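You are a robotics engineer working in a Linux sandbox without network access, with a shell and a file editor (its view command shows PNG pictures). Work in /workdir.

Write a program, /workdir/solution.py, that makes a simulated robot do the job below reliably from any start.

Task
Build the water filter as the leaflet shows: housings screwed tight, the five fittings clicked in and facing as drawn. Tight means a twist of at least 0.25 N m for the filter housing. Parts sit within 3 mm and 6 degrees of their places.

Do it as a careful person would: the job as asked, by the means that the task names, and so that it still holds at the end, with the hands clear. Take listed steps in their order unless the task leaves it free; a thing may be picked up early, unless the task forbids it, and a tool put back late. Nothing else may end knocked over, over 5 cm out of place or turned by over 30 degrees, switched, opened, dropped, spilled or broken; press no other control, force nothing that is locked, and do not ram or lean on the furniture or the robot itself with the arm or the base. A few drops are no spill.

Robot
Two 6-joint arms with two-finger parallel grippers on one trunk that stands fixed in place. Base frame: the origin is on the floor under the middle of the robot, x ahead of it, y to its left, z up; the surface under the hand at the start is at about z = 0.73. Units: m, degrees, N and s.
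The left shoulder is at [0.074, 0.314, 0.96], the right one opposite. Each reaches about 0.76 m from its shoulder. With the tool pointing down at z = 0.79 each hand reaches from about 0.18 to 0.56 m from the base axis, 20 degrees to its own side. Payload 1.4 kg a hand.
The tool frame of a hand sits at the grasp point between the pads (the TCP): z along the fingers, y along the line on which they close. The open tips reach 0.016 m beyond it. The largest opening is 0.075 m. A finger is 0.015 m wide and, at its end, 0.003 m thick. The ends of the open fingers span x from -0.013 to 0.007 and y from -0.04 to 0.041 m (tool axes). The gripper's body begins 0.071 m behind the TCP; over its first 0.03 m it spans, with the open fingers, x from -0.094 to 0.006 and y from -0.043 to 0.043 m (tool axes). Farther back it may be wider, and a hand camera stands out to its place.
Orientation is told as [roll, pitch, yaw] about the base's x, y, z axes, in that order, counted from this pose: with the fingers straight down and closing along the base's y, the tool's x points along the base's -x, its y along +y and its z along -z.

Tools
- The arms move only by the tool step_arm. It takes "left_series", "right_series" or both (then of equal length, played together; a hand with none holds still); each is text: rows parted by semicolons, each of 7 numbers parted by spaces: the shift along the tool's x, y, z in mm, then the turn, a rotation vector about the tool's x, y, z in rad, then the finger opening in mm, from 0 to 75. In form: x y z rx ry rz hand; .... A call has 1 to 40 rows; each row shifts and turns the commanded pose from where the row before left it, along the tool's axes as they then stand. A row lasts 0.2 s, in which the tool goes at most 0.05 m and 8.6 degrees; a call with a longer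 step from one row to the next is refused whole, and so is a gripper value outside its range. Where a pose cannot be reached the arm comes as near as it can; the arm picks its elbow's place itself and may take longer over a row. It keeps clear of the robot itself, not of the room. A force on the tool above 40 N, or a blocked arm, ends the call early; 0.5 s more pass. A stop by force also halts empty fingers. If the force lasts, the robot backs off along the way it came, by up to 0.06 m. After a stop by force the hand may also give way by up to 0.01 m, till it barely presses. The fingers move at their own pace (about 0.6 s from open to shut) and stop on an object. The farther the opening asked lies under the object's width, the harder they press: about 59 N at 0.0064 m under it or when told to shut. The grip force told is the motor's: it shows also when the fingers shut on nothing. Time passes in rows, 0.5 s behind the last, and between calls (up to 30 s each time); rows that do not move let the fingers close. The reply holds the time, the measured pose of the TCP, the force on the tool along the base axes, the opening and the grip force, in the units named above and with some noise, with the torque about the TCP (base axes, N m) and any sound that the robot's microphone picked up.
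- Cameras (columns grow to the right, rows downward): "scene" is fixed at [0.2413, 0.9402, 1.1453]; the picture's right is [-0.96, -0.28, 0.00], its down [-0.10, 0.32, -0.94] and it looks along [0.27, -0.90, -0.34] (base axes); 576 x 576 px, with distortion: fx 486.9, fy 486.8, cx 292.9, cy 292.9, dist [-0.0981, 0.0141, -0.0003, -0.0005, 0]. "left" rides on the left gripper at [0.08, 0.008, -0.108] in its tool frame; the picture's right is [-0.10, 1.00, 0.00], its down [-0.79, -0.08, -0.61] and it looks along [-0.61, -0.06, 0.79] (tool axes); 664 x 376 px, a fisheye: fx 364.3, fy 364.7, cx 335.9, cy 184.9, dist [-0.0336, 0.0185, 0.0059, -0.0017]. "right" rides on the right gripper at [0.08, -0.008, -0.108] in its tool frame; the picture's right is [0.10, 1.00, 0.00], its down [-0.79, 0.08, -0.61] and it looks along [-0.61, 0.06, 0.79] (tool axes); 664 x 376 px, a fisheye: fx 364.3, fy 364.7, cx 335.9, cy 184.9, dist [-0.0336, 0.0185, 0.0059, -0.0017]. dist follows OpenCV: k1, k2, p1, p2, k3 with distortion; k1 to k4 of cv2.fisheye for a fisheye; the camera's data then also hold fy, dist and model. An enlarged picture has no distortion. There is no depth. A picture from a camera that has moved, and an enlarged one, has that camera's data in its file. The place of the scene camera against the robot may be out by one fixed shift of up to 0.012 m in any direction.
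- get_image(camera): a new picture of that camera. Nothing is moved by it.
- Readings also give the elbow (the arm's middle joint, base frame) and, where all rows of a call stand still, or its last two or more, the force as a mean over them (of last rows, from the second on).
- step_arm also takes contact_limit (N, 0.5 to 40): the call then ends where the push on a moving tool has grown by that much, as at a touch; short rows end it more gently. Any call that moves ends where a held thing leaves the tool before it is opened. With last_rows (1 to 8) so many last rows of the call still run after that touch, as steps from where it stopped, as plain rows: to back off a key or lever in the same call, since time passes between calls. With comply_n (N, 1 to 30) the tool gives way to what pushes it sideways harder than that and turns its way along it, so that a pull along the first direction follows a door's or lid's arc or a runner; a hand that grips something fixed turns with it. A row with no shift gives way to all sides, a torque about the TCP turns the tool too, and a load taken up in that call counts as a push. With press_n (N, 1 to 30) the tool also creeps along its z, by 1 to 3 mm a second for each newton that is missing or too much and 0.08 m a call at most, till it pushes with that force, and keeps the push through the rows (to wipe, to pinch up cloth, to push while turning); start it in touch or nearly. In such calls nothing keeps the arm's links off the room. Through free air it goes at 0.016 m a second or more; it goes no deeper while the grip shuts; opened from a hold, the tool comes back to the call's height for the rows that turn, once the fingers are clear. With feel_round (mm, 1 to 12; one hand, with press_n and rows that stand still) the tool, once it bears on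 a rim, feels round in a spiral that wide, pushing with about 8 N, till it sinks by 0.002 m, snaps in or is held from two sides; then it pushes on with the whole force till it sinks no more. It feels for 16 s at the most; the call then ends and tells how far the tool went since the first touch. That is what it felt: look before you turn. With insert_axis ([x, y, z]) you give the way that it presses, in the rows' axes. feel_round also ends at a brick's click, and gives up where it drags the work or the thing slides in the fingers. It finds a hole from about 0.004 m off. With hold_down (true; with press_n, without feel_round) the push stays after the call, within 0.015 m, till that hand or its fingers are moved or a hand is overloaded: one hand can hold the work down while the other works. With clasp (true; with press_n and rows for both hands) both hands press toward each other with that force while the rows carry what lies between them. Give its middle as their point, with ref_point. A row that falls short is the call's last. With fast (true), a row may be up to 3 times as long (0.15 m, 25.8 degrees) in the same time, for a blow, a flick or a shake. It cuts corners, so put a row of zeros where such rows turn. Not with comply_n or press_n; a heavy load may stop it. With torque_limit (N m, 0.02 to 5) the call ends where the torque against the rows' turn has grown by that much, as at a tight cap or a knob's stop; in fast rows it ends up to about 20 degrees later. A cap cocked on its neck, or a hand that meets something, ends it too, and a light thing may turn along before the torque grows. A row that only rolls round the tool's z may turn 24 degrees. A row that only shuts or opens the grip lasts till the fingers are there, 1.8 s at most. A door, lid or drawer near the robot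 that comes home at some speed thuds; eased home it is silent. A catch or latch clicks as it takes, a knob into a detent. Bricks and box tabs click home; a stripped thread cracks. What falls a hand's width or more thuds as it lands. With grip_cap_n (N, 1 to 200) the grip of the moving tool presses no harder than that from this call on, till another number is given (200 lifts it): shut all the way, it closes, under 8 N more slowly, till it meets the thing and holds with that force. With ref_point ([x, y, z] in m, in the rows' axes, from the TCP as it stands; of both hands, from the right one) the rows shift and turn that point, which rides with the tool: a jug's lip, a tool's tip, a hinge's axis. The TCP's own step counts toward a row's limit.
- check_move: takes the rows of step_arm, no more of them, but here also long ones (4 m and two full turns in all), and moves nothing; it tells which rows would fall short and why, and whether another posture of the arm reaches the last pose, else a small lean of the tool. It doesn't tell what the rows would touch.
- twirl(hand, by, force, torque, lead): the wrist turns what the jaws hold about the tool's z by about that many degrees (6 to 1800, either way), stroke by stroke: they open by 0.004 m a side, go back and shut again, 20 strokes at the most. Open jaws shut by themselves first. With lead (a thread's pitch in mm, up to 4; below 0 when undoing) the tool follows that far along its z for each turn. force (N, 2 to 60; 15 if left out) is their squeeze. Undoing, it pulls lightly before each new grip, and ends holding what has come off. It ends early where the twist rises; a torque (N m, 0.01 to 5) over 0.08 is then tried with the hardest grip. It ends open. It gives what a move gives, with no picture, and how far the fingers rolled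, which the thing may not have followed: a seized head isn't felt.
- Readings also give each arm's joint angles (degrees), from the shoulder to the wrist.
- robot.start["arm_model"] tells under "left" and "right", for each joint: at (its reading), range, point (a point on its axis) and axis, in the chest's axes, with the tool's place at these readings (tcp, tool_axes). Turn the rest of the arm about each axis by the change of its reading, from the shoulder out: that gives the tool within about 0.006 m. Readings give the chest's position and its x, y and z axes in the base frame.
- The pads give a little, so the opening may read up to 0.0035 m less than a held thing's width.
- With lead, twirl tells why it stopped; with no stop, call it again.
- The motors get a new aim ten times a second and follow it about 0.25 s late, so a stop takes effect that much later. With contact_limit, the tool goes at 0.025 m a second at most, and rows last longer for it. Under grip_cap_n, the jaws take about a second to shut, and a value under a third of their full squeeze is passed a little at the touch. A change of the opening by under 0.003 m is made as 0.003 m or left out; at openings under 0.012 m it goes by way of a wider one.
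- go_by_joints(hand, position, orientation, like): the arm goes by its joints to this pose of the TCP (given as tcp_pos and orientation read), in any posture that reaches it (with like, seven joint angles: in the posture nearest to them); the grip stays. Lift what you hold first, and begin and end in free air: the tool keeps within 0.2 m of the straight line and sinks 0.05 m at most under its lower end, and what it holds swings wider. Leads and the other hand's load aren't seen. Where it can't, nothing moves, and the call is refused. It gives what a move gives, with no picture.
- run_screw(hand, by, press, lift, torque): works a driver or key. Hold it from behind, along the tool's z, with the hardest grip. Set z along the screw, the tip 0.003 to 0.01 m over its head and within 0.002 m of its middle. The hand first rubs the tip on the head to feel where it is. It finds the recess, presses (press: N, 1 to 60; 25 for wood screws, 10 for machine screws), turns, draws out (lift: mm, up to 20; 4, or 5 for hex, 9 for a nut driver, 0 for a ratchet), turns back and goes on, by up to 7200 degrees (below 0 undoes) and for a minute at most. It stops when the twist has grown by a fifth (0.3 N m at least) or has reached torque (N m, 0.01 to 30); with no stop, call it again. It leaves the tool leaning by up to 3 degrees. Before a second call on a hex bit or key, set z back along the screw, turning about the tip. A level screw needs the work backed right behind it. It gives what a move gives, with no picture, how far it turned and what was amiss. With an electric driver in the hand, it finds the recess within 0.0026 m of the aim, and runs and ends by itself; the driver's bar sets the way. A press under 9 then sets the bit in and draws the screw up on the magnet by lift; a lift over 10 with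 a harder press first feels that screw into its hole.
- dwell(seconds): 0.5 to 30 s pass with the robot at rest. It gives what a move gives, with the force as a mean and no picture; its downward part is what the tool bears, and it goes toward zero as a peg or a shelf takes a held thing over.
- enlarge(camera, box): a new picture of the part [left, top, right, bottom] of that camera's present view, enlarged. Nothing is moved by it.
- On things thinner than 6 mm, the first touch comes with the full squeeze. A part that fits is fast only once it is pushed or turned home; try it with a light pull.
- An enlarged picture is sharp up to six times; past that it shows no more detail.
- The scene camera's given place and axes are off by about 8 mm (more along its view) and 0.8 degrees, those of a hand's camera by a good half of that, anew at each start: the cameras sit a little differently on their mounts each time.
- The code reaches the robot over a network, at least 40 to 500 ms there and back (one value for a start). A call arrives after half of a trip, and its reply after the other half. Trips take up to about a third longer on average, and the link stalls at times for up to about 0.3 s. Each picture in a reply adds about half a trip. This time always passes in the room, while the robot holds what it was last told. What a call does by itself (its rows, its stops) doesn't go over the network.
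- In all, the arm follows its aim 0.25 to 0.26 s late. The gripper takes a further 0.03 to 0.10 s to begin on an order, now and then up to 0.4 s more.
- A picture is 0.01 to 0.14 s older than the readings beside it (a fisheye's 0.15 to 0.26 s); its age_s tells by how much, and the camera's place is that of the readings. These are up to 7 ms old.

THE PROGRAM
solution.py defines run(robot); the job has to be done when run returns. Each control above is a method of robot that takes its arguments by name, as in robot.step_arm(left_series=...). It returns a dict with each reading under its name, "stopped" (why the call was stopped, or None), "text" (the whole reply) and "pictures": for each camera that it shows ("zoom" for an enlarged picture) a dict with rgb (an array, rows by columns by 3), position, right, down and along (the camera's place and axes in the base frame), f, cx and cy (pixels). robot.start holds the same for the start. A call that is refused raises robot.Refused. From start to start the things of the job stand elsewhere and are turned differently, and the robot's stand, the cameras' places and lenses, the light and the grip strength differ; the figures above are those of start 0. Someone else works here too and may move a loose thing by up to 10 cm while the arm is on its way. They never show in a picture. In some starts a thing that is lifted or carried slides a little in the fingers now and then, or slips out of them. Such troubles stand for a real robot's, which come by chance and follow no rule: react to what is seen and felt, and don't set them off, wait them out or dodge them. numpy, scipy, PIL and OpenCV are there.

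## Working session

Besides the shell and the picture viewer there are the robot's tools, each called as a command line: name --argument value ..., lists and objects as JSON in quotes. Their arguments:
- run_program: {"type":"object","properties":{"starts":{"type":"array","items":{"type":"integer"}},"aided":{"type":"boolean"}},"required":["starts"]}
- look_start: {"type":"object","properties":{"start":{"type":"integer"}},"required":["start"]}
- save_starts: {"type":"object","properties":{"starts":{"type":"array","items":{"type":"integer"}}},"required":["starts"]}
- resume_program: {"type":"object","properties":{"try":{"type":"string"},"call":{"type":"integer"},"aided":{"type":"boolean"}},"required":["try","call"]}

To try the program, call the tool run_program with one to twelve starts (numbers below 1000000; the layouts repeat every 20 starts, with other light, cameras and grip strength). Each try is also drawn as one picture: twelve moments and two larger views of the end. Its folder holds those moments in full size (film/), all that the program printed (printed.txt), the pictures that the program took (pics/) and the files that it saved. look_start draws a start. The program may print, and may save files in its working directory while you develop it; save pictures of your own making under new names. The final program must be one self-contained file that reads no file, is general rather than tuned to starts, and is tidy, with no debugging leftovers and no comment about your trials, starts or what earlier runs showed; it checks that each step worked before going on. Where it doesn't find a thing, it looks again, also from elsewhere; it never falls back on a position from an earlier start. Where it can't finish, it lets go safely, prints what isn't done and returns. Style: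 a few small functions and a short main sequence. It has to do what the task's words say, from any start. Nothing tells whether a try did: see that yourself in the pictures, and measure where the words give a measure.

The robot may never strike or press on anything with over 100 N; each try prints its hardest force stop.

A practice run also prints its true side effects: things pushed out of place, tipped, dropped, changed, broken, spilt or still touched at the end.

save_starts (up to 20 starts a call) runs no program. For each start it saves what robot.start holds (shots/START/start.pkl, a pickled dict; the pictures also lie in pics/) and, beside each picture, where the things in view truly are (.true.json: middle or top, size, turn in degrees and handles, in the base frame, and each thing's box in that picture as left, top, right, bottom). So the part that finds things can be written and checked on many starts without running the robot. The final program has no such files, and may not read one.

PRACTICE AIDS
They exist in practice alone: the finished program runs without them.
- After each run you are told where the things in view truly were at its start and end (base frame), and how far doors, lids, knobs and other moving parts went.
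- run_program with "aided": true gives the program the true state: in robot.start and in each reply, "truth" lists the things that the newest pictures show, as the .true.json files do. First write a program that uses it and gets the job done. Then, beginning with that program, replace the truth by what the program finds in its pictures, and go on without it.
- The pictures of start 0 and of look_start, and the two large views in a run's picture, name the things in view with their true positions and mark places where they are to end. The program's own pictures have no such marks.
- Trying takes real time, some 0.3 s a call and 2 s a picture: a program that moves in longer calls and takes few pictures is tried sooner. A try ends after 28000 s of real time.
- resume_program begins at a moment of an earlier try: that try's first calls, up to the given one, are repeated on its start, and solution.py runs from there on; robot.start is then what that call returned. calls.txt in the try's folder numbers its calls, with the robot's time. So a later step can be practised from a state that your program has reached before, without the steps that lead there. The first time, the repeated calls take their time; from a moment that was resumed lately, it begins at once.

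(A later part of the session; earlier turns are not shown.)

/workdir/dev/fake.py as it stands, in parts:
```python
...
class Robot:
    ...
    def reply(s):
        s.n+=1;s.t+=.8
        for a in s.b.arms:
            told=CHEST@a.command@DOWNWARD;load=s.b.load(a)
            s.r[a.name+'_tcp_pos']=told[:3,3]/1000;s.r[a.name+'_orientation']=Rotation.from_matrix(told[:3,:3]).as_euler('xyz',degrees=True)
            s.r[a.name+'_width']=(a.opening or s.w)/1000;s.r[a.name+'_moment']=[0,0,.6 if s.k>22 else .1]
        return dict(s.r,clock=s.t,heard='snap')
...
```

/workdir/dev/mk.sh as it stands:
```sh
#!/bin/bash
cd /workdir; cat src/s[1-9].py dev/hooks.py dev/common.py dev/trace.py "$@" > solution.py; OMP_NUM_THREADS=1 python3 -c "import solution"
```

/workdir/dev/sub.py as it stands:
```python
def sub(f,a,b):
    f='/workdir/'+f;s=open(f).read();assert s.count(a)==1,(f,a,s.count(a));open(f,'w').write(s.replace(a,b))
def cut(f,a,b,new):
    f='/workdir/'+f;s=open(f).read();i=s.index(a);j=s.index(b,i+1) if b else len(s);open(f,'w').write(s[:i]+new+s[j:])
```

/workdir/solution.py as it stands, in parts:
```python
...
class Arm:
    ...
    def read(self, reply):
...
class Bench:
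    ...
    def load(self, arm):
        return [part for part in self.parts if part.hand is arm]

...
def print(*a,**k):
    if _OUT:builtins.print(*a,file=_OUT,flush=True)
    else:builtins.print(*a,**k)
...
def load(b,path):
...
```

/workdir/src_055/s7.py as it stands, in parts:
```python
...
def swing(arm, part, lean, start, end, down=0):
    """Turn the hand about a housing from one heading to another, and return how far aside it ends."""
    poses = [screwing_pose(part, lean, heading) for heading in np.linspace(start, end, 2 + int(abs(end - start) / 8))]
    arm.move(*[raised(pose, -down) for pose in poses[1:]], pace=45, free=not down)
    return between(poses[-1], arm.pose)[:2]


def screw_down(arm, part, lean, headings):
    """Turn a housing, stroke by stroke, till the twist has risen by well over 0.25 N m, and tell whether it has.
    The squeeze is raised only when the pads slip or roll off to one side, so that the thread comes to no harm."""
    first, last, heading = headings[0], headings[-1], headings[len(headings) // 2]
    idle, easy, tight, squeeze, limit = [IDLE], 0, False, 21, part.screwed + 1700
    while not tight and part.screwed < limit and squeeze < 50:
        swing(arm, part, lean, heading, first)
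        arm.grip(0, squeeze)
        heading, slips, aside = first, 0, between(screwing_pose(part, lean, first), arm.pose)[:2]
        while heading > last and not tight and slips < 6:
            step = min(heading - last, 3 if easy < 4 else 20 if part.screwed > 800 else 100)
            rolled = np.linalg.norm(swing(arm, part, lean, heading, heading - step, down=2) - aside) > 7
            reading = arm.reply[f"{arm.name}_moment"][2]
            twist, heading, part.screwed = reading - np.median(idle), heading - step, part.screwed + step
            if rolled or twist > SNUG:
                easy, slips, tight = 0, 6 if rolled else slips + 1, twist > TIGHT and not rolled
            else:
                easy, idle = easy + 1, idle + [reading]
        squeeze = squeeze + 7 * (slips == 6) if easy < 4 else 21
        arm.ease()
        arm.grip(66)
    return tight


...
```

run_program --starts '[89,99,100,101,102,103,104,105,106,107,108,109]' --aided true

```text
start 89: the program ran to its end; ended at 2204 s after 957 calls; force stops 0; side effects: none; picture: runs/057_start89/film.png
truly, at the start (base frame, m): sealing ring middle [0.395, 0.267, 0.755], turned -90.0 degrees; sediment cartridge middle [0.595, 0.345, 0.796], turned -90.0 degrees; centring cap middle [0.495, 0.265, 0.752], turned -90.0 degrees; sealing ring middle [0.395, 0.345, 0.755], turned -90.0 degrees; carbon cartridge middle [0.595, 0.425, 0.796], turned -90.0 degrees; centring cap middle [0.495, 0.345, 0.752], turned -90.0 degrees; sealing ring middle [0.395, 0.423, 0.755], turned -90.0 degrees; resin cartridge middle [0.595, 0.265, 0.796], turned -90.0 degrees; centring cap middle [0.495, 0.425, 0.752], turned -90.0 degrees; top brace middle [0.38, 0.055, 0.751], turned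 -90.0 degrees; filter housing middle [0.595, -0.155, 0.811], turned -90.0 degrees; filter housing middle [0.595, -0.24, 0.811], turned -90.0 degrees; filter housing middle [0.595, -0.325, 0.811], turned -90.0 degrees; inlet elbow middle [0.385, -0.32, 0.77], turned -90.0 degrees; pressure gauge middle [0.385, -0.265, 0.766], turned -90.0 degrees; drain stopper middle [0.385, -0.14, 0.763], turned -90.0 degrees
truly, at the end (base frame, m): sealing ring middle [0.568, 0.14, 0.777], turned -113.0 degrees; sealing ring middle [0.567, 0.055, 0.777], turned -122.0 degrees; sealing ring middle [0.567, -0.03, 0.777], turned -136.0 degrees; top brace middle [0.567, 0.055, 0.904], turned -90.0 degrees; filter housing middle [0.567, 0.055, 0.846], turned -9.0 degrees; filter housing middle [0.566, -0.03, 0.846], turned -90.0 degrees; filter housing middle [0.567, 0.14, 0.846], turned -50.0 degrees; inlet elbow middle [0.488, 0.187, 0.784], turned -93.0 degrees; pressure gauge middle [0.487, 0.115, 0.78], turned -91.0 degrees; drain stopper middle [0.487, 0.055, 0.777], turned -89.0 degrees; valve knob middle [0.486, -0.005, 0.78], turned -90.0 degrees; swan-neck spout middle [0.485, -0.096, 0.84], turned -92.0 degrees

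start 99: the program ran to its end; ended at 2370 s after 1053 calls; force stops 0; side effects: none; picture: runs/057_start99/film.png
truly, at the start (base frame, m): sealing ring middle [0.395, 0.267, 0.755], turned -90.0 degrees; sediment cartridge middle [0.595, 0.345, 0.796], turned -90.0 degrees; centring cap middle [0.495, 0.265, 0.752], turned -90.0 degrees; sealing ring middle [0.395, 0.345, 0.755], turned -90.0 degrees; carbon cartridge middle [0.595, 0.425, 0.796], turned -90.0 degrees; centring cap middle [0.495, 0.345, 0.752], turned -90.0 degrees; sealing ring middle [0.395, 0.423, 0.755], turned -90.0 degrees; resin cartridge middle [0.595, 0.265, 0.796], turned -90.0 degrees; centring cap middle [0.495, 0.425, 0.752], turned -90.0 degrees; top brace middle [0.38, 0.055, 0.751], turned -90.0 degrees; filter housing middle [0.595, -0.155, 0.811], turned -90.0 degrees; filter housing middle [0.595, -0.24, 0.811], turned -90.0 degrees; filter housing middle [0.595, -0.325, 0.811], turned -90.0 degrees; inlet elbow middle [0.385, -0.32, 0.77], turned -90.0 degrees; pressure gauge middle [0.385, -0.265, 0.766], turned -90.0 degrees; drain stopper middle [0.385, -0.14, 0.763], turned -90.0 degrees
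truly, at the end (base frame, m): sealing ring middle [0.567, 0.14, 0.777], turned -126.0 degrees; sealing ring middle [0.567, 0.055, 0.777], turned -122.0 degrees; sealing ring middle [0.566, -0.03, 0.777], turned -144.0 degrees; top brace middle [0.566, 0.054, 0.904], turned -90.0 degrees; filter housing middle [0.567, 0.055, 0.846], turned -21.0 degrees; filter housing middle [0.566, -0.03, 0.846], turned -82.0 degrees; filter housing middle [0.567, 0.14, 0.846], turned -40.0 degrees; inlet elbow middle [0.488, 0.187, 0.784], turned -92.0 degrees; pressure gauge middle [0.487, 0.115, 0.78], turned -92.0 degrees; drain stopper middle [0.487, 0.055, 0.777], turned -91.0 degrees; valve knob middle [0.486, -0.005, 0.78], turned -90.0 degrees; swan-neck spout middle [0.485, -0.096, 0.84], turned -92.0 degrees

start 100: the program ran to its end; ended at 2360 s after 916 calls; force stops 0; side effects: none; picture: runs/057_start100/film.png
truly, at the start (base frame, m): sealing ring middle [0.395, 0.267, 0.755], turned -90.0 degrees; sediment cartridge middle [0.595, 0.345, 0.796], turned -90.0 degrees; centring cap middle [0.495, 0.265, 0.752], turned -90.0 degrees; sealing ring middle [0.395, 0.345, 0.755], turned -90.0 degrees; carbon cartridge middle [0.595, 0.425, 0.796], turned -90.0 degrees; centring cap middle [0.495, 0.345, 0.752], turned -90.0 degrees; sealing ring middle [0.395, 0.423, 0.755], turned -90.0 degrees; resin cartridge middle [0.595, 0.265, 0.796], turned -90.0 degrees; centring cap middle [0.495, 0.425, 0.752], turned -90.0 degrees; top brace middle [0.38, 0.055, 0.751], turned -90.0 degrees; filter housing middle [0.595, -0.155, 0.811], turned -90.0 degrees; filter housing middle [0.595, -0.24, 0.811], turned -90.0 degrees; filter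 housing middle [0.595, -0.325, 0.811], turned -90.0 degrees; inlet elbow middle [0.385, -0.32, 0.77], turned -90.0 degrees; pressure gauge middle [0.385, -0.265, 0.766], turned -90.0 degrees; drain stopper middle [0.385, -0.14, 0.763], turned -90.0 degrees
truly, at the end (base frame, m): sealing ring middle [0.567, 0.14, 0.777], turned -124.0 degrees; sealing ring middle [0.566, 0.054, 0.777], turned -123.0 degrees; sealing ring middle [0.565, -0.03, 0.777], turned -147.0 degrees; top brace middle [0.566, 0.054, 0.904], turned -90.0 degrees; filter housing middle [0.566, 0.054, 0.846], turned -24.0 degrees; filter housing middle [0.565, -0.031, 0.846], turned -88.0 degrees; filter housing middle [0.567, 0.139, 0.846], turned -39.0 degrees; inlet elbow middle [0.487, 0.187, 0.784], turned -91.0 degrees; pressure gauge middle [0.486, 0.115, 0.78], turned -92.0 degrees; drain stopper middle [0.486, 0.055, 0.777], turned -92.0 degrees; valve knob middle [0.485, -0.005, 0.78], turned -91.0 degrees; swan-neck spout middle [0.483, -0.096, 0.84], turned -92.0 degrees

start 101: the program ran to its end; ended at 1975 s after 893 calls; force stops 0; side effects: none; picture: runs/057_start101/film.png
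truly, at the start (base frame, m): sealing ring middle [0.395, 0.267, 0.755], turned -90.0 degrees; sediment cartridge middle [0.595, 0.345, 0.796], turned -90.0 degrees; centring cap middle [0.495, 0.265, 0.752], turned -90.0 degrees; sealing ring middle [0.395, 0.345, 0.755], turned -90.0 degrees; carbon cartridge middle [0.595, 0.425, 0.796], turned -90.0 degrees; centring cap middle [0.495, 0.345, 0.752], turned -90.0 degrees; sealing ring middle [0.395, 0.423, 0.755], turned -90.0 degrees; resin cartridge middle [0.595, 0.265, 0.796], turned -90.0 degrees; centring cap middle [0.495, 0.425, 0.752], turned -90.0 degrees; top brace middle [0.38, 0.055, 0.751], turned -90.0 degrees; filter housing middle [0.595, -0.155, 0.811], turned -90.0 degrees; filter housing middle [0.595, -0.24, 0.811], turned -90.0 degrees; filter housing middle [0.595, -0.325, 0.811], turned -90.0 degrees; inlet elbow middle [0.385, -0.32, 0.77], turned -90.0 degrees; pressure gauge middle [0.385, -0.265, 0.766], turned -90.0 degrees; drain stopper middle [0.385, -0.14, 0.763], turned -90.0 degrees
truly, at the end (base frame, m): sealing ring middle [0.568, 0.141, 0.777], turned -121.0 degrees; sealing ring middle [0.567, 0.056, 0.777], turned -119.0 degrees; sealing ring middle [0.567, -0.03, 0.777], turned -132.0 degrees; top brace middle [0.567, 0.054, 0.904], turned -90.0 degrees; filter housing middle [0.567, 0.055, 0.846], turned -20.0 degrees; filter housing middle [0.567, -0.03, 0.846], turned -99.0 degrees; filter housing middle [0.567, 0.14, 0.846], turned -39.0 degrees; inlet elbow middle [0.487, 0.187, 0.784], turned -91.0 degrees; pressure gauge middle [0.487, 0.115, 0.78], turned -90.0 degrees; drain stopper middle [0.487, 0.055, 0.777], turned -90.0 degrees; valve knob middle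 [0.487, -0.005, 0.78], turned -89.0 degrees; swan-neck spout middle [0.486, -0.096, 0.84], turned -93.0 degrees

start 102: the program ran to its end; ended at 2192 s after 911 calls; force stops 0; side effects: none; picture: runs/057_start102/film.png
truly, at the start (base frame, m): sealing ring middle [0.395, 0.267, 0.755], turned -90.0 degrees; sediment cartridge middle [0.595, 0.345, 0.796], turned -90.0 degrees; centring cap middle [0.495, 0.265, 0.752], turned -90.0 degrees; sealing ring middle [0.395, 0.345, 0.755], turned -90.0 degrees; carbon cartridge middle [0.595, 0.425, 0.796], turned -90.0 degrees; centring cap middle [0.495, 0.345, 0.752], turned -90.0 degrees; sealing ring middle [0.395, 0.423, 0.755], turned -90.0 degrees; resin cartridge middle [0.595, 0.265, 0.796], turned -90.0 degrees; centring cap middle [0.495, 0.425, 0.752], turned -90.0 degrees; top brace middle [0.38, 0.055, 0.751], turned -90.0 degrees; filter housing middle [0.595, -0.155, 0.811], turned -90.0 degrees; filter housing middle [0.595, -0.24, 0.811], turned -90.0 degrees; filter housing middle [0.595, -0.325, 0.811], turned -90.0 degrees; inlet elbow middle [0.385, -0.32, 0.77], turned -90.0 degrees; pressure gauge middle [0.385, -0.265, 0.766], turned -90.0 degrees; drain stopper middle [0.385, -0.14, 0.763], turned -90.0 degrees
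truly, at the end (base frame, m): sealing ring middle [0.568, 0.14, 0.777], turned -122.0 degrees; sealing ring middle [0.567, 0.055, 0.777], turned -123.0 degrees; sealing ring middle [0.567, -0.03, 0.777], turned -152.0 degrees; top brace middle [0.567, 0.054, 0.904], turned -90.0 degrees; filter housing middle [0.567, 0.055, 0.846], turned -9.0 degrees; filter housing middle [0.566, -0.03, 0.846], turned -99.0 degrees; filter housing middle [0.567, 0.14, 0.846], turned -39.0 degrees; inlet elbow middle [0.488, 0.187, 0.784], turned -91.0 degrees; pressure gauge middle [0.487, 0.115, 0.78], turned -90.0 degrees; drain stopper middle [0.487, 0.055, 0.777], turned -91.0 degrees; valve knob middle [0.487, -0.005, 0.78], turned -91.0 degrees; swan-neck spout middle [0.485, -0.096, 0.84], turned -92.0 degrees

start 103: the program ran to its end; ended at 2496 s after 912 calls; force stops 0; side effects: none; picture: runs/057_start103/film.png
truly, at the start (base frame, m): sealing ring middle [0.395, 0.267, 0.755], turned -90.0 degrees; sediment cartridge middle [0.595, 0.345, 0.796], turned -90.0 degrees; centring cap middle [0.495, 0.265, 0.752], turned -90.0 degrees; sealing ring middle [0.395, 0.345, 0.755], turned -90.0 degrees; carbon cartridge middle [0.595, 0.425, 0.796], turned -90.0 degrees; centring cap middle [0.495, 0.345, 0.752], turned -90.0 degrees; sealing ring middle [0.395, 0.423, 0.755], turned -90.0 degrees; resin cartridge middle [0.595, 0.265, 0.796], turned -90.0 degrees; centring cap middle [0.495, 0.425, 0.752], turned -90.0 degrees; top brace middle [0.38, 0.055, 0.751], turned -90.0 degrees; filter housing middle [0.595, -0.155, 0.811], turned -90.0 degrees; filter housing middle [0.595, -0.24, 0.811], turned -90.0 degrees; filter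 housing middle [0.595, -0.325, 0.811], turned -90.0 degrees; inlet elbow middle [0.385, -0.32, 0.77], turned -90.0 degrees; pressure gauge middle [0.385, -0.265, 0.766], turned -90.0 degrees; drain stopper middle [0.385, -0.14, 0.763], turned -90.0 degrees
truly, at the end (base frame, m): sealing ring middle [0.568, 0.14, 0.777], turned -125.0 degrees; sealing ring middle [0.568, 0.055, 0.777], turned -123.0 degrees; sealing ring middle [0.567, -0.03, 0.777], turned -143.0 degrees; top brace middle [0.567, 0.055, 0.904], turned -90.0 degrees; filter housing middle [0.567, 0.055, 0.846], turned -8.0 degrees; filter housing middle [0.567, -0.03, 0.846], turned -98.0 degrees; filter housing middle [0.568, 0.14, 0.846], turned -40.0 degrees; inlet elbow middle [0.488, 0.187, 0.784], turned -91.0 degrees; pressure gauge middle [0.488, 0.115, 0.78], turned -90.0 degrees; drain stopper middle [0.487, 0.055, 0.777], turned -91.0 degrees; valve knob middle [0.487, -0.005, 0.78], turned -89.0 degrees; swan-neck spout middle [0.486, -0.096, 0.84], turned -91.0 degrees

start 104: the program ran to its end; ended at 2169 s after 965 calls; force stops 0; side effects: none; picture: runs/057_start104/film.png
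truly, at the start (base frame, m): sealing ring middle [0.395, 0.267, 0.755], turned -90.0 degrees; sediment cartridge middle [0.595, 0.345, 0.796], turned -90.0 degrees; centring cap middle [0.495, 0.265, 0.752], turned -90.0 degrees; sealing ring middle [0.395, 0.345, 0.755], turned -90.0 degrees; carbon cartridge middle [0.595, 0.425, 0.796], turned -90.0 degrees; centring cap middle [0.495, 0.345, 0.752], turned -90.0 degrees; sealing ring middle [0.395, 0.423, 0.755], turned -90.0 degrees; resin cartridge middle [0.595, 0.265, 0.796], turned -90.0 degrees; centring cap middle [0.495, 0.425, 0.752], turned -90.0 degrees; top brace middle [0.38, 0.055, 0.751], turned -90.0 degrees; filter housing middle [0.595, -0.155, 0.811], turned -90.0 degrees; filter housing middle [0.595, -0.24, 0.811], turned -90.0 degrees; filter housing middle [0.595, -0.325, 0.811], turned -90.0 degrees; inlet elbow middle [0.385, -0.32, 0.77], turned -90.0 degrees; pressure gauge middle [0.385, -0.265, 0.766], turned -90.0 degrees; drain stopper middle [0.385, -0.14, 0.763], turned -90.0 degrees
truly, at the end (base frame, m): sealing ring middle [0.566, 0.139, 0.777], turned -125.0 degrees; sealing ring middle [0.564, 0.054, 0.777], turned -123.0 degrees; sealing ring middle [0.564, -0.031, 0.777], turned -131.0 degrees; top brace middle [0.564, 0.053, 0.904], turned -91.0 degrees; filter housing middle [0.565, 0.054, 0.846], turned -85.0 degrees; filter housing middle [0.563, -0.031, 0.846], turned -103.0 degrees; filter housing middle [0.566, 0.139, 0.846], turned -39.0 degrees; inlet elbow middle [0.487, 0.187, 0.784], turned -93.0 degrees; pressure gauge middle [0.486, 0.115, 0.78], turned -92.0 degrees; drain stopper middle [0.485, 0.055, 0.777], turned -90.0 degrees; valve knob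 middle [0.484, -0.005, 0.78], turned -90.0 degrees; swan-neck spout middle [0.481, -0.096, 0.84], turned -94.0 degrees

start 105: the program ran to its end; ended at 2787 s after 1037 calls; force stops 0; side effects: none; picture: runs/057_start105/film.png
truly, at the start (base frame, m): sealing ring middle [0.395, 0.267, 0.755], turned -90.0 degrees; sediment cartridge middle [0.595, 0.345, 0.796], turned -90.0 degrees; centring cap middle [0.495, 0.265, 0.752], turned -90.0 degrees; sealing ring middle [0.395, 0.345, 0.755], turned -90.0 degrees; carbon cartridge middle [0.595, 0.425, 0.796], turned -90.0 degrees; centring cap middle [0.495, 0.345, 0.752], turned -90.0 degrees; sealing ring middle [0.395, 0.423, 0.755], turned -90.0 degrees; resin cartridge middle [0.595, 0.265, 0.796], turned -90.0 degrees; centring cap middle [0.495, 0.425, 0.752], turned -90.0 degrees; top brace middle [0.38, 0.055, 0.751], turned -90.0 degrees; filter housing middle [0.595, -0.155, 0.811], turned -90.0 degrees; filter housing middle [0.595, -0.24, 0.811], turned -90.0 degrees; filter housing middle [0.595, -0.325, 0.811], turned -90.0 degrees; inlet elbow middle [0.385, -0.32, 0.77], turned -90.0 degrees; pressure gauge middle [0.385, -0.265, 0.766], turned -90.0 degrees; drain stopper middle [0.385, -0.14, 0.763], turned -90.0 degrees
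truly, at the end (base frame, m): sealing ring middle [0.567, 0.141, 0.777], turned -128.0 degrees; sealing ring middle [0.565, 0.056, 0.777], turned -123.0 degrees; sealing ring middle [0.563, -0.029, 0.777], turned -171.0 degrees; top brace middle [0.565, 0.055, 0.904], turned -91.0 degrees; filter housing middle [0.565, 0.056, 0.846], turned -10.0 degrees; filter housing middle [0.563, -0.029, 0.846], turned -99.0 degrees; filter housing middle [0.567, 0.141, 0.846], turned -39.0 degrees; inlet elbow middle [0.488, 0.189, 0.784], turned -91.0 degrees; pressure gauge middle [0.486, 0.117, 0.78], turned -93.0 degrees; drain stopper middle [0.485, 0.057, 0.777], turned -93.0 degrees; valve knob middle [0.484, -0.003, 0.78], turned -92.0 degrees; swan-neck spout middle [0.483, -0.094, 0.84], turned -89.0 degrees

start 106: the program ran to its end; ended at 2031 s after 917 calls; force stops 0; side effects: none; picture: runs/057_start106/film.png
truly, at the start (base frame, m): sealing ring middle [0.395, 0.267, 0.755], turned -90.0 degrees; sediment cartridge middle [0.595, 0.345, 0.796], turned -90.0 degrees; centring cap middle [0.495, 0.265, 0.752], turned -90.0 degrees; sealing ring middle [0.395, 0.345, 0.755], turned -90.0 degrees; carbon cartridge middle [0.595, 0.425, 0.796], turned -90.0 degrees; centring cap middle [0.495, 0.345, 0.752], turned -90.0 degrees; sealing ring middle [0.395, 0.423, 0.755], turned -90.0 degrees; resin cartridge middle [0.595, 0.265, 0.796], turned -90.0 degrees; centring cap middle [0.495, 0.425, 0.752], turned -90.0 degrees; top brace middle [0.38, 0.055, 0.751], turned -90.0 degrees; filter housing middle [0.595, -0.155, 0.811], turned -90.0 degrees; filter housing middle [0.595, -0.24, 0.811], turned -90.0 degrees; filter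 housing middle [0.595, -0.325, 0.811], turned -90.0 degrees; inlet elbow middle [0.385, -0.32, 0.77], turned -90.0 degrees; pressure gauge middle [0.385, -0.265, 0.766], turned -90.0 degrees; drain stopper middle [0.385, -0.14, 0.763], turned -90.0 degrees
truly, at the end (base frame, m): sealing ring middle [0.568, 0.14, 0.777], turned -123.0 degrees; sealing ring middle [0.567, 0.056, 0.777], turned -120.0 degrees; sealing ring middle [0.567, -0.029, 0.777], turned -143.0 degrees; top brace middle [0.567, 0.054, 0.904], turned -90.0 degrees; filter housing middle [0.567, 0.055, 0.846], turned -8.0 degrees; filter housing middle [0.567, -0.03, 0.846], turned -98.0 degrees; filter housing middle [0.567, 0.14, 0.846], turned -40.0 degrees; inlet elbow middle [0.487, 0.187, 0.784], turned -90.0 degrees; pressure gauge middle [0.487, 0.115, 0.78], turned -90.0 degrees; drain stopper middle [0.487, 0.055, 0.777], turned -90.0 degrees; valve knob middle [0.487, -0.005, 0.78], turned -90.0 degrees; swan-neck spout middle [0.486, -0.096, 0.84], turned -91.0 degrees

start 107: the program ran to its end; ended at 2420 s after 1061 calls; force stops 0; side effects: none; picture: runs/057_start107/film.png
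truly, at the start (base frame, m): sealing ring middle [0.395, 0.267, 0.755], turned -90.0 degrees; sediment cartridge middle [0.595, 0.345, 0.796], turned -90.0 degrees; centring cap middle [0.495, 0.265, 0.752], turned -90.0 degrees; sealing ring middle [0.395, 0.345, 0.755], turned -90.0 degrees; carbon cartridge middle [0.595, 0.425, 0.796], turned -90.0 degrees; centring cap middle [0.495, 0.345, 0.752], turned -90.0 degrees; sealing ring middle [0.395, 0.423, 0.755], turned -90.0 degrees; resin cartridge middle [0.595, 0.265, 0.796], turned -90.0 degrees; centring cap middle [0.495, 0.425, 0.752], turned -90.0 degrees; top brace middle [0.38, 0.055, 0.751], turned -90.0 degrees; filter housing middle [0.595, -0.155, 0.811], turned -90.0 degrees; filter housing middle [0.595, -0.24, 0.811], turned -90.0 degrees; filter housing middle [0.595, -0.325, 0.811], turned -90.0 degrees; inlet elbow middle [0.385, -0.32, 0.77], turned -90.0 degrees; pressure gauge middle [0.385, -0.265, 0.766], turned -90.0 degrees; drain stopper middle [0.385, -0.14, 0.763], turned -90.0 degrees
truly, at the end (base frame, m): sealing ring middle [0.568, 0.141, 0.777], turned -123.0 degrees; sealing ring middle [0.568, 0.055, 0.777], turned -124.0 degrees; sealing ring middle [0.568, -0.03, 0.777], turned -151.0 degrees; top brace middle [0.568, 0.054, 0.904], turned -90.0 degrees; filter housing middle [0.568, 0.055, 0.846], turned -9.0 degrees; filter housing middle [0.568, -0.03, 0.846], turned -99.0 degrees; filter housing middle [0.568, 0.14, 0.846], turned -38.0 degrees; inlet elbow middle [0.488, 0.187, 0.784], turned -90.0 degrees; pressure gauge middle [0.488, 0.115, 0.78], turned -89.0 degrees; drain stopper middle [0.488, 0.055, 0.777], turned -92.0 degrees; valve knob middle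 [0.488, -0.005, 0.78], turned -90.0 degrees; swan-neck spout middle [0.487, -0.096, 0.84], turned -91.0 degrees

start 108: the program ran to its end; ended at 2104 s after 913 calls; force stops 0; side effects: none; picture: runs/057_start108/film.png
truly, at the start (base frame, m): sealing ring middle [0.395, 0.267, 0.755], turned -90.0 degrees; sediment cartridge middle [0.595, 0.345, 0.796], turned -90.0 degrees; centring cap middle [0.495, 0.265, 0.752], turned -90.0 degrees; sealing ring middle [0.395, 0.345, 0.755], turned -90.0 degrees; carbon cartridge middle [0.595, 0.425, 0.796], turned -90.0 degrees; centring cap middle [0.495, 0.345, 0.752], turned -90.0 degrees; sealing ring middle [0.395, 0.423, 0.755], turned -90.0 degrees; resin cartridge middle [0.595, 0.265, 0.796], turned -90.0 degrees; centring cap middle [0.495, 0.425, 0.752], turned -90.0 degrees; top brace middle [0.38, 0.055, 0.751], turned -90.0 degrees; filter housing middle [0.595, -0.155, 0.811], turned -90.0 degrees; filter housing middle [0.595, -0.24, 0.811], turned -90.0 degrees; filter housing middle [0.595, -0.325, 0.811], turned -90.0 degrees; inlet elbow middle [0.385, -0.32, 0.77], turned -90.0 degrees; pressure gauge middle [0.385, -0.265, 0.766], turned -90.0 degrees; drain stopper middle [0.385, -0.14, 0.763], turned -90.0 degrees
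truly, at the end (base frame, m): sealing ring middle [0.568, 0.141, 0.777], turned -123.0 degrees; sealing ring middle [0.568, 0.056, 0.777], turned -121.0 degrees; sealing ring middle [0.567, -0.029, 0.777], turned -144.0 degrees; top brace middle [0.568, 0.056, 0.904], turned -90.0 degrees; filter housing middle [0.567, 0.055, 0.846], turned -13.0 degrees; filter housing middle [0.567, -0.03, 0.846], turned -90.0 degrees; filter housing middle [0.568, 0.14, 0.846], turned -39.0 degrees; inlet elbow middle [0.488, 0.187, 0.784], turned -90.0 degrees; pressure gauge middle [0.488, 0.116, 0.78], turned -90.0 degrees; drain stopper middle [0.487, 0.056, 0.777], turned -91.0 degrees; valve knob middle [0.487, -0.004, 0.78], turned -90.0 degrees; swan-neck spout middle [0.486, -0.096, 0.84], turned -92.0 degrees

start 109: the program ran to its end; ended at 2429 s after 1036 calls; force stops 0; side effects: none; picture: runs/057_start109/film.png
truly, at the start (base frame, m): sealing ring middle [0.395, 0.267, 0.755], turned -90.0 degrees; sediment cartridge middle [0.595, 0.345, 0.796], turned -90.0 degrees; centring cap middle [0.495, 0.265, 0.752], turned -90.0 degrees; sealing ring middle [0.395, 0.345, 0.755], turned -90.0 degrees; carbon cartridge middle [0.595, 0.425, 0.796], turned -90.0 degrees; centring cap middle [0.495, 0.345, 0.752], turned -90.0 degrees; sealing ring middle [0.395, 0.423, 0.755], turned -90.0 degrees; resin cartridge middle [0.595, 0.265, 0.796], turned -90.0 degrees; centring cap middle [0.495, 0.425, 0.752], turned -90.0 degrees; top brace middle [0.38, 0.055, 0.751], turned -90.0 degrees; filter housing middle [0.595, -0.155, 0.811], turned -90.0 degrees; filter housing middle [0.595, -0.24, 0.811], turned -90.0 degrees; filter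 housing middle [0.595, -0.325, 0.811], turned -90.0 degrees; inlet elbow middle [0.385, -0.32, 0.77], turned -90.0 degrees; pressure gauge middle [0.385, -0.265, 0.766], turned -90.0 degrees; drain stopper middle [0.385, -0.14, 0.763], turned -90.0 degrees
truly, at the end (base frame, m): sealing ring middle [0.568, 0.141, 0.777], turned -113.0 degrees; sealing ring middle [0.567, 0.056, 0.777], turned -121.0 degrees; sealing ring middle [0.566, -0.029, 0.777], turned -132.0 degrees; top brace middle [0.568, 0.056, 0.904], turned -91.0 degrees; filter housing middle [0.567, 0.055, 0.846], turned -8.0 degrees; filter housing middle [0.566, -0.03, 0.846], turned -90.0 degrees; filter housing middle [0.568, 0.14, 0.846], turned -39.0 degrees; inlet elbow middle [0.488, 0.188, 0.784], turned -91.0 degrees; pressure gauge middle [0.487, 0.116, 0.78], turned -90.0 degrees; drain stopper middle [0.487, 0.056, 0.777], turned -90.0 degrees; valve knob middle [0.486, -0.004, 0.78], turned -91.0 degrees; swan-neck spout middle [0.487, -0.095, 0.84], turned -87.0 degrees
```

```bash
cd /workdir; cp dev/final_056.py solution.py; grep -H "^Trying\|^Given\|Traceback" runs/057_*/out.txt | sed 's/runs.057_start//;s/.out.txt//' | cut -c1-140; for d in runs/057_*; do echo -n "${d##*t}: "; awk '/^STEP/{f=($2 ~ /fit_brace/)} f' $d/out.txt | awk '/ enter /{printf "E "} /^    rub/{printf "r%s ", $5} /~.*sink/{printf "S%s,%s,%s ", $5,$6,$7} /^    push/{printf "P%s:%s,%s,%s,%s,%s ", $3,$4,$5,$6,$7,$8} /Trying/{printf "TRY "} / leave /{printf "L "}' | tr -d '[]'; echo; done
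```

```text
100:Trying again: the left arm was held up (stopped in row 4 (left hand): the held thing left the tool; the commanded pose is now the measur
102:Trying again: the cap 1 is not where it was.
105:Trying again: the ring 1 does not go over its collar.
107:Trying again: the left arm was held up (stopped in row 4 (left hand): the held thing left the tool; the commanded pose is now the measur
107:Trying again: the ring 1 does not go over its collar.
108:Trying again: the housing 2 has slid in the fingers.
109:Trying again: the ring 1 does not go over its collar.
99:Trying again: the housing 2 does not get tight.
99:Trying again: the housing 3 has slid in the fingers.
100: E r-6.9 S-1.1,-1.8,2.7 L 
101: E r-7.3 S0.0,-0.3,2.6 L 
102: E r-5.8 S-0.2,-1.7,2.9 L 
103: E r-8.1 S0.5,-0.1,3.0 L 
104: E r-6.1 S1.7,-0.3,2.6 L 
105: E r-7.2 S-0.2,-0.8,3.4 L 
106: E r-5.7 S0.5,-0.1,2.5 L 
107: E r0.4 r0.8 E r-7.9 S-0.4,-1.8,2.6 L 
108: E r-7.9 S0.4,0.4,2.9 L 
109: E r-0.3 r-0.8 S-6.4,0.6,-7.1 L 
89: E r-7.1 S-9.3,0.8,-24.5 L 
99: E r-7.2 S0.1,-1.0,2.3 L 
```

```bash
cd /workdir; awk '/^STEP/{f=($2 ~ /tighten_housing2/)} f' runs/057_start99/out.txt | sed 's/    ~ //;s/ swing//' | cut -c1-110 | tail -n +2 | awk '{printf "%s | ", $0} NR%3==0{print ""}'; echo; for s in 89 109; do awk '/^STEP/{f=($2 ~ /fit_brace/)} f' runs/057_start$s/out.txt | cut -c1-170 | tail -n +5; done
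```

```text
STROKE right 58 85 -10 |  454 tighten b0.00 [4.3 7.1 -0.4] housing 2 0.66 d[-0.5 0.2 0.1] at[34.0 0.2 12.1 -1.7 0.6 -0.0] T34,0,78/-11. | 458 82 [3.5 -0.7 5.8] M 0.13 w54.3 | 
459 79 [2.8 -0.8 5.1] M 0.08 w54.3 | 460 76 [1.9 -0.6 5.4] M 0.1 w54.3 | 461 73 [1.8 -0.3 5.1] M 0.1 w54.3 | 
462 -10 [-4.1 7.9 3.6] M 0.09 w54.3 | 467 82 [3.5 0.5 6.1] M -0.03 w54.3 | 468 79 [3.1 0.4 5.7] M 0.07 w54.3 | 
469 76 [2.9 0.5 5.6] M 0.05 w54.3 | 470 73 [2.3 0.7 5.7] M 0.09 w54.3 | 471 -10 [-2.9 6.9 4.4] M 0.04 w54.3 | 
478 82 [3.7 1.5 3.1] M 0.09 w54.6 | 479 79 [3.1 1.3 3.5] M 0.12 w54.6 | 480 76 [2.7 1.3 3.0] M 0.08 w54.6 | 
481 73 [2.7 1.2 3.0] M 0.11 w54.6 | 482 -10 [-0.8 5.7 1.8] M 0.06 w54.3 | 487 82 [3.2 -1.3 5.0] M 0.15 w54.3 | 
488 79 [2.7 -1.3 4.7] M 0.1 w54.3 | 489 76 [2.5 -1.5 4.6] M 0.1 w54.3 | 490 73 [1.8 -1.4 4.2] M 0.1 w54.3 | 
491 -10 [-3.6 6.8 3.4] M 0.07 w54.3 | 497 82 [3.4 -0.1 4.7] M 0.06 w54.3 | 498 79 [3.1 -0.1 4.6] M 0.09 w54.3 | 
499 76 [2.8 0.2 4.4] M 0.1 w54.3 | 500 73 [2.7 0.2 4.1] M 0.09 w54.3 | 501 -10 [-2.4 5.8 2.6] M 0.1 w54.3 | 
 505 tighten b0.00 [1.6 -2.7 -0.2] housing 2 0.47 d[-0.3 0.1 -0.2] at[34.2 0.1 4.8 -0.8 -0.8 0.0] T34,0,75/-11 | Trying again: the housing 2 does not get tight. | STROKE right 58 90 -10 | 
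 515 tighten b0.00 [0.0 -1.9 -0.1] housing 2 0.78 d[0.1 0.1 -0.3] at[34.6 0.1 8.5 -1.3 1.9 -0.0] T34,0,75/-114 | 519 87 [5.7 1.0 8.5] M 0.01 w54.0 | 520 84 [5.6 0.6 8.3] M 0.03 w54.0 | 
521 81 [5.3 0.8 8.4] M 0.06 w54.0 | 522 78 [4.9 0.6 8.2] M 0.08 w54.0 | 523 -10 [2.0 4.1 6.3] M 0.04 w53.8 | 
529 -10 [-1.1 5.3 1.2] M 0.14 w54.6 | 534 87 [6.1 -1.3 -2.0] M 0.07 w54.3 | 535 84 [5.9 -0.9 -2.3] M 0.14 w54.3 | 
536 81 [5.1 -1.3 -2.2] M 0.12 w54.3 | 537 78 [4.9 -1.4 -2.3] M 0.1 w54.3 | 538 -10 [0.2 3.5 -4.0] M 0.14 w54.0 | 
544 87 [6.1 -0.9 6.1] M 0.1 w54.0 | 545 84 [5.5 -0.9 6.2] M 0.12 w54.0 | 546 81 [5.0 -1.4 5.6] M 0.15 w54.0 | 
547 78 [4.6 -1.4 5.9] M 0.1 w54.0 | 548 -10 [0.9 3.2 4.1] M 0.07 w54.0 | 553 70 [3.5 -1.0 -0.4] M 0.15 w54.9 | 
554 50 [2.0 -0.5 -1.1] M 0.11 w54.6 | 555 30 [1.0 0.2 -2.0] M 0.11 w54.6 | 556 10 [0.6 1.8 -1.6] M 0.04 w54.6 | 
557 -10 [0.5 3.8 -2.1] M 0.09 w54.6 | 563 87 [6.0 -0.8 0.4] M 0.06 w54.0 | 564 84 [5.0 -1.4 -0.4] M 0.07 w54.0 | 
565 81 [5.0 -1.2 -0.2] M 0.11 w54.0 | 566 78 [4.9 -1.2 -0.4] M 0.13 w53.8 | 567 58 [2.7 -0.7 -0.8] M 0.14 w53.8 | 
568 38 [1.7 0.1 -1.4] M 0.1 w53.8 | 569 18 [0.5 1.1 -2.2] M 0.1 w53.8 | 570 -2 [0.5 2.4 -2.0] M 0.16 w53.8 | 
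571 -10 [0.3 3.7 -1.8] M 0.05 w53.8 | 577 87 [6.0 -0.3 -1.0] M 0.06 w54.6 | 578 84 [5.6 -0.6 -1.0] M 0.04 w54.6 | 
579 81 [4.9 -0.6 -1.2] M 0.07 w54.6 | 580 78 [4.6 -0.8 -1.2] M 0.07 w54.6 | 581 58 [2.2 -1.7 -2.2] M 0.2 w54.0 | 
582 38 [-0.9 -3.6 -2.4] M 0.83 w54.3 | 588 87 [5.6 -0.8 3.4] M 0.46 w54.0 | 589 84 [4.8 -1.0 3.3] M 0.52 w54.3 | 
 593 tighten b1.00 [-2.0 1.0 -1.3] housing 2 0.65 d[0.3 -0.1 -1.2] at[34.8 -0.1 3.8 -0.9 0.3 -0.0] T34,0,71/-2 | 
  eye [-239.2 -18.6 205.9]
 694 bring b0.96 [-2.6 3.0 -6.4] [0.3 0.4 -0.9] brace 0.90 d[-0.2 -0.2 0.4] at[30.4 5.3 141.9 1.1 -7.1 0.2] T28,5,148/-90.0/8 0.86 0.79 0.89 w27.1
 697 enter b0.95 [0.1 -0.5 -0.4] [0.2 0.0 0.1] brace 0.91 d[0.0 -0.1 0.0] at[32.6 0.6 145.0 0.5 -8.8 0.1] T30,0,151/-90.0/9 0.83 0.76 0.88 w27.1
    rub 699 [0.4 -0.0 -7.1 0.9 -0.3 -0.2]
    ~ 701 sink -90 [-9.3 0.8 -24.5] M -0.07 w27.1
 708 leave b0.49 [0.7 0.4 1.2] brace 0.36 d[0.4 -0.0 0.8] at[34.9 -0.0 124.2 0.1 0.4 -2.3] T34,0,129/-90.0/0 w42.0
 710 check_seated b0.81 [9.1 -16.3 -4.5] [0.8 0.2 0.9] brace 0.70 d[0.2 0.0 -0.7] at[34.7 0.0 122.7 -0.1 0.3 -0.6] T34,0,129/-90.0/0 w42.0
  # 746  {'right hand out of reach, approached as far as the arm can': 'row 22 (row 22: the arm would meet the other arm; short by 0.021 m and 1.0 degrees)'}
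  # 750  {'right hand out of reach, approached as far as the arm can': 'row 22 (row 22: the arm would meet the other arm; short by 0.023 m and 1.0 degrees)'}
  # 754  {'right hand out of reach, approached as far as the arm can': 'row 22 (row 22: the arm would meet the other arm; short by 0.021 m and 1.0 degrees)'}
  eye [-224.3 -59.4 209.3]
  eye [-224.3 -59.4 209.3]
  eye [-224.3 -59.4 209.3]
  eye [-224.3 -59.4 209.3]
 760 bring b0.94 [-3.5 3.3 -4.1] [-2.2 2.0 1.3] brace 0.94 d[0.5 0.2 0.4] at[27.1 3.2 143.1 1.3 -7.6 -0.1] T26,3,149/-90.0/8 0.77 0.81 0.92 w27.1
 763 enter b0.95 [1.7 0.6 -1.0] [-0.1 0.3 0.3] brace 0.93 d[-0.0 0.0 0.0] at[32.6 2.6 149.6 0.5 -9.2 -0.0] T30,2,156/-90.0/9 0.74 0.81 0.88 w27.1
    rub 765 [-6.0 -0.1 -0.3 0.2 0.7 -0.0]
    rub 766 [-6.7 -0.0 -0.8 0.2 0.4 -0.1]
    ~ 772 sink -90 [-6.4 0.6 -7.1] M 0.03 w27.1
 779 leave b0.23 [0.0 0.0 0.0] brace 0.22 d[0.0 0.0 0.0] at[34.5 0.0 123.4 0.0 0.0 0.0] T36,0,129/-90.0/0 w42.2
 781 check_seated b0.96 [-4.8 -0.2 -7.4] [0.8 1.0 1.3] brace 0.95 d[0.3 0.2 -0.2] at[34.8 0.2 123.2 -0.0 0.0 0.3] T36,0,129/-90.0/0 w42.2
```

```bash
cd /workdir; export OMP_NUM_THREADS=1; python - <<'E'
exec(open('dev/sub.py').read())
sub('src/s7.py','''            rolled = np.linalg.norm(swing(arm, part, lean, heading, heading - step, down=2) - aside) > 7
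            reading = arm.reply[f"{arm.name}_moment"][2]
            twist, heading, part.screwed = reading - np.median(idle), heading - step, part.screwed + step
''','''            drift = np.linalg.norm(swing(arm, part, lean, heading, heading - step, down=2) - aside)
            heading, part.screwed, reading = heading - step, part.screwed + step, arm.reply[f"{arm.name}_moment"][2]
            twist, rolled = reading - np.median(idle), drift > 4.5 + (first - heading) / 10
''')
E
dev/mk.sh; cp solution.py /tmp/devsol.py; grep -n "class Spy" -A22 dev/*.py | cut -c1-220 | head -40; python - <<'E'
import pickle,numpy as np
np.set_printoptions(precision=1,suppress=True,linewidth=200)
for d,a,b in(('057_start89',692,709),('057_start109',758,780),('057_start101',0,0)):
    L=pickle.load(open('runs/%s/log.pkl'%d,'rb'))
    if a==0:print(type(L[5]),[type(x) for x in L[5]] if not isinstance(L[5],dict) else L[5].keys());break
    print(d)
    for k in range(a,b):
        e=L[k];r=[x for x in e if isinstance(x,dict) and 'left_tcp_pos' in x]
        if r:r=r[0];print(k+1,e[0],np.array(r['left_joint angles']),np.array(r['left_tcp_pos'])*1000,r['left_orientation'],r['left_ft_force'])
E
```

```text
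dev/hooks.py:5:class Spy:
dev/hooks.py-6-    def __init__(s,robot):s.r=robot;s.start=dict(robot.start,pictures=robot.start.get('pictures') or pickle.load(open('/workdir/shots/7/start.pkl','rb'))['pictures']);s.Refused=robot.Refused;s.n=0;s.last=r
dev/hooks.py-7-    def __getattr__(s,k):
dev/hooks.py-8-        f=getattr(s.r,k)
dev/hooks.py-9-        def g(**a):
dev/hooks.py-10-            r=f(**a);s.n+=1;s.last=r
dev/hooks.py-11-            if r.get('truth'):s.truth=r['truth']
dev/hooks.py-12-            extra={k2:v for k2,v in r.items() if k2 not in('pictures','truth','text','stopped','clock','taken','stops so far') and not k2.startswith(('left_','right_','chest','left joints','right joints')
dev/hooks.py-13-            if extra or r.get('stopped'):print('  #',s.n,(r.get('stopped') or '')[:70],str(extra)[:260])
dev/hooks.py-14-            LOG.append(dict(n=s.n,call=k,args=a,r={k2:v for k2,v in r.items() if k2 not in('pictures','text')}))
dev/hooks.py-15-            return r
dev/hooks.py-16-        return g
dev/hooks.py-17-def truth(robot,name,near):
dev/hooks.py-18-    c=[t for t in robot.truth or[] if name in t['name']]
dev/hooks.py-19-    if not c:return None
dev/hooks.py-20-    t=min(c,key=lambda t:np.linalg.norm(np.array(t['centre'])*1000-near))
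dev/hooks.py-21-    return 'T%d,%d,%d/%s/%s'%(*(np.array(t['centre'])*1000-O).round(),t.get('yaw'),t.get('tilt'))
dev/hooks.py-22-def snap(robot,picture,tag,sets=()):
dev/hooks.py-23-    im=cv2.resize(np.ascontiguousarray(picture.data['rgb']),None,fx=2,fy=2,interpolation=cv2.INTER_CUBIC)
dev/hooks.py-24-    cols=[(255,0,255),(0,255,255),(255,255,0),(255,0,0),(0,255,0)]
dev/hooks.py-25-    for i,(e,pose) in enumerate(sets):
dev/hooks.py-26-        for u in picture.project(carry(inverse(picture.pose)@pose,e[:,:3])):cv2.circle(im,tuple(np.round(((u+.5)*2-.5)*16).astype(int).tolist()),12,cols[i%5],-1,cv2.LINE_AA,4)
dev/hooks.py-27-    cv2.imwrite('v%04d_%s.jpg'%(robot.n,tag.replace(' ','_')),im[::-1,::-1,::-1],[1,88])
057_start89
057_start109
<class 'dict'> dict_keys(['n', 'call', 'args', 'r'])
```

```bash
cd /workdir; export OMP_NUM_THREADS=1; cp dev/final_056.py solution.py; cat > /tmp/j.py <<'E'
import pickle,numpy as np,sys
np.set_printoptions(precision=1,suppress=True,linewidth=200)
for d,a,b in [s.split(':') for s in sys.argv[1:]]:
    L=pickle.load(open('runs/%s/log.pkl'%d,'rb'));print(d)
    for e in L[int(a)-1:int(b)]:
        r=e['r']
        if 'left_joint angles' in r and e['call']!='get_image' and 'right_series' not in e['args']:print(e['n'],len(e['args'].get('left_series','').split(';')),np.delete(r['left_joint angles'],2),np.array(r['left_tcp_pos'])*1000,np.array(r['left_orientation']),np.array(r['left_ft_force']))
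E
python /tmp/j.py 057_start89:690:708 057_start109:744:779 057_start101:0:0; grep -h "HOLD brace" runs/057_*/out.txt | tr '\n' ';'
```

```text
057_start89
690 18 [ 13.3  58.8  31.4  74.7  50.  -71.1] [565.  103.1 932.2] [  3.5 -42.2 -91.3] [10.8 -1.8  2.2]
692 5 [ 13.3  58.7  32.2  74.5  50.  -71.1] [563.2 104.1 928.8] [  2.7 -42.1 -90.7] [ 7.6 -1.3  0.6]
695 10 [ 13.6  55.8  37.9  69.8  49.9 -70.6] [564.9 100.6 930. ] [  4.9 -42.6 -92.1] [-11.6   1.6  -3.8]
698 9 [ 13.5  55.6  40.4  67.7  49.6 -70.8] [565.5 100.7 920.9] [  4.8 -42.8 -92.2] [ 2.6 -0.2  1. ]
699 12 [ 13.5  55.5  42.3  65.7  50.4 -71. ] [567.6 102.  912.2] [  5.4 -42.1 -92.6] [-7.2 -1.1 -2. ]
700 4 [ 13.7  55.5  42.2  65.7  50.2 -71. ] [566.9  99.5 912.7] [  5.4 -42.2 -92.8] [ 0.  -0.8 -0.4]
701 11 [ 13.2  68.6  22.7  80.5  48.7 -70.5] [557.9 102.3 884.7] [ -6.4 -41.5 -84.3] [ 8.8 -1.8 -0.1]
702 4 [ 13.4  67.1  20.1  77.9  48.8 -70.8] [575.9  96.1 912. ] [  2.5 -43.3 -90.8] [ 5.5 -1.1  7.4]
703 4 [ 13.4  67.2  19.6  77.2  48.7 -70.8] [579.8  95.  914.4] [  4.1 -43.6 -91.9] [ 3.2 -1.4  1.6]
704 4 [ 13.5  67.3  19.5  77.1  48.8 -70.7] [580.2  94.7 914.3] [  4.2 -43.6 -92. ] [-1.   1.2  0.8]
705 7 [ 13.5  64.9  23.2  74.8  48.6 -70.8] [581.2  94.3 919.9] [  5.6 -43.9 -93. ] [-2.4  0.4 -0.6]
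706 12 [ 10.2  61.9  19.3  84.6  47.6 -75.3] [567.7 126.9 960.7] [  5.8 -44.  -93.5] [0.9 0.1 0.5]
707 7 [ 10.6  46.6  46.5  70.5  47.5 -75.2] [548.9 126.5 968.9] [  8.7 -44.3 -95.8] [-6.7  0.1 -3. ]
057_start109
745 18 [ 13.8  58.5  32.2  74.1  50.7 -70.1] [563.2 100.5 930.5] [  3.  -41.6 -90.6] [11.3 -2.5  2.5]
747 1 [ 13.8  57.8  34.1  73.3  50.7 -70.1] [561.4 100.9 928. ] [  2.5 -41.6 -90.3] [ 5.8 -0.9  0.1]
751 1 [ 13.8  57.7  34.1  73.3  50.7 -70.1] [561.3 101.  928.4] [  2.6 -41.6 -90.3] [ 4.8 -0.3  0.1]
755 1 [ 13.8  57.6  34.2  73.2  50.6 -70.1] [561.4 101.2 929.2] [  2.7 -41.6 -90.3] [ 4.5 -1.4  0.3]
761 10 [ 13.8  57.   34.2  71.9  50.3 -70.2] [566.6  99.1 935.5] [  5.1 -42.3 -92.1] [-6.1  1.5 -2.7]
764 9 [ 13.8  55.4  39.3  68.   50.2 -69.8] [566.6  99.  927.5] [  5.4 -42.6 -92. ] [-0.7  1.3 -0.2]
765 12 [ 13.9  55.8  40.2  68.1  50.  -69.9] [562.8  98.3 919.4] [  3.6 -42.5 -91. ] [ 0.5 -1.7  2.1]
766 12 [ 13.9  55.   41.8  67.   50.  -70. ] [562.1  98.4 918.9] [  4.  -42.5 -91.3] [ 1.  -1.3  2.4]
767 4 [ 14.1  54.7  42.2  66.6  49.7 -69.9] [561.   95.5 919.8] [  4.1 -42.8 -91.7] [ 0.3  1.  -0.6]
768 7 [ 14.1  54.8  41.4  68.3  49.7 -69.8] [557.4  96.4 921.9] [  2.7 -42.6 -90.7] [ 1.4  0.6 -1.5]
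769 4 [ 14.1  54.5  42.5  67.7  49.5 -69.8] [556.2  96.5 920.4] [  2.5 -42.7 -90.5] [ 5.8 -0.4  1.1]
770 4 [ 14.1  54.2  42.9  67.4  49.5 -69.8] [556.3  96.6 920.4] [  2.7 -42.8 -90.6] [ 2.  -0.8  0. ]
771 4 [ 14.1  54.2  42.9  67.4  49.5 -69.8] [556.3  96.6 920.3] [  2.7 -42.8 -90.6] [ 1.6  0.2 -0.6]
772 10 [ 13.7  66.2  24.2  78.4  49.1 -70. ] [562.9  97.7 899.7] [ -2.8 -42.1 -86.8] [ 8.1 -1.3 -1.1]
773 4 [ 13.7  61.8  28.6  74.   49.1 -70.4] [570.9  95.8 920.6] [  3.3 -43.1 -91.3] [-6.1  1.2  1.4]
774 4 [ 13.6  60.5  31.9  71.7  49.3 -70.4] [571.6  97.  917.1] [  3.7 -43.1 -91.4] [-4.6  0.6 -1.9]
775 4 [ 13.6  60.   32.7  71.5  49.3 -70.4] [570.6  97.3 918. ] [  3.7 -43.  -91.3] [-3.2  0.  -1.8]
776 7 [ 13.6  59.8  33.   71.3  49.3 -70.4] [570.4  97.3 918. ] [  3.7 -43.  -91.3] [-2.3  0.8 -1.2]
777 12 [ 10.4  57.7  26.3  82.2  48.1 -74.6] [560.2 127.4 963.9] [  4.5 -43.6 -92.1] [ 4.9 -0.5  1.3]
778 7 [ 10.9  45.   50.   71.   48.  -73.9] [534.6 127.4 962.7] [  4.  -43.7 -91.7] [-10.    0.5  -4.4]
057_start101
HOLD brace left z 17 lean 45 head -90 spin 0 mark -20.6;HOLD brace left z 17 lean 45 head -90 spin 0 mark -13.7;HOLD brace left z 17 lean 45 head -90 spin 0 mark -20.8;HOLD brace left z 17 lean 45 head -90 spin 0 mark -16.7;HOLD brace left z 17 lean 45 head -90 spin 0 mark -13.7;HOLD brace left z 17 lean 45 head -90 spin 0 mark -21.6;HOLD brace left z 17 lean 45 head -90 spin 0 mark -16.9;HOLD brace left z 17 lean 45 head -90 spin 0 mark -17.7;HOLD brace left z 17 lean 45 head -90 spin 0 mark -18.3;HOLD brace left z 17 lean 45 head -90 spin 0 mark -31.8;HOLD brace left z 17 lean 45 head -90 spin 0 mark -31.4;HOLD brace left z 17 lean 45 head -90 spin 0 mark -18.7;
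```

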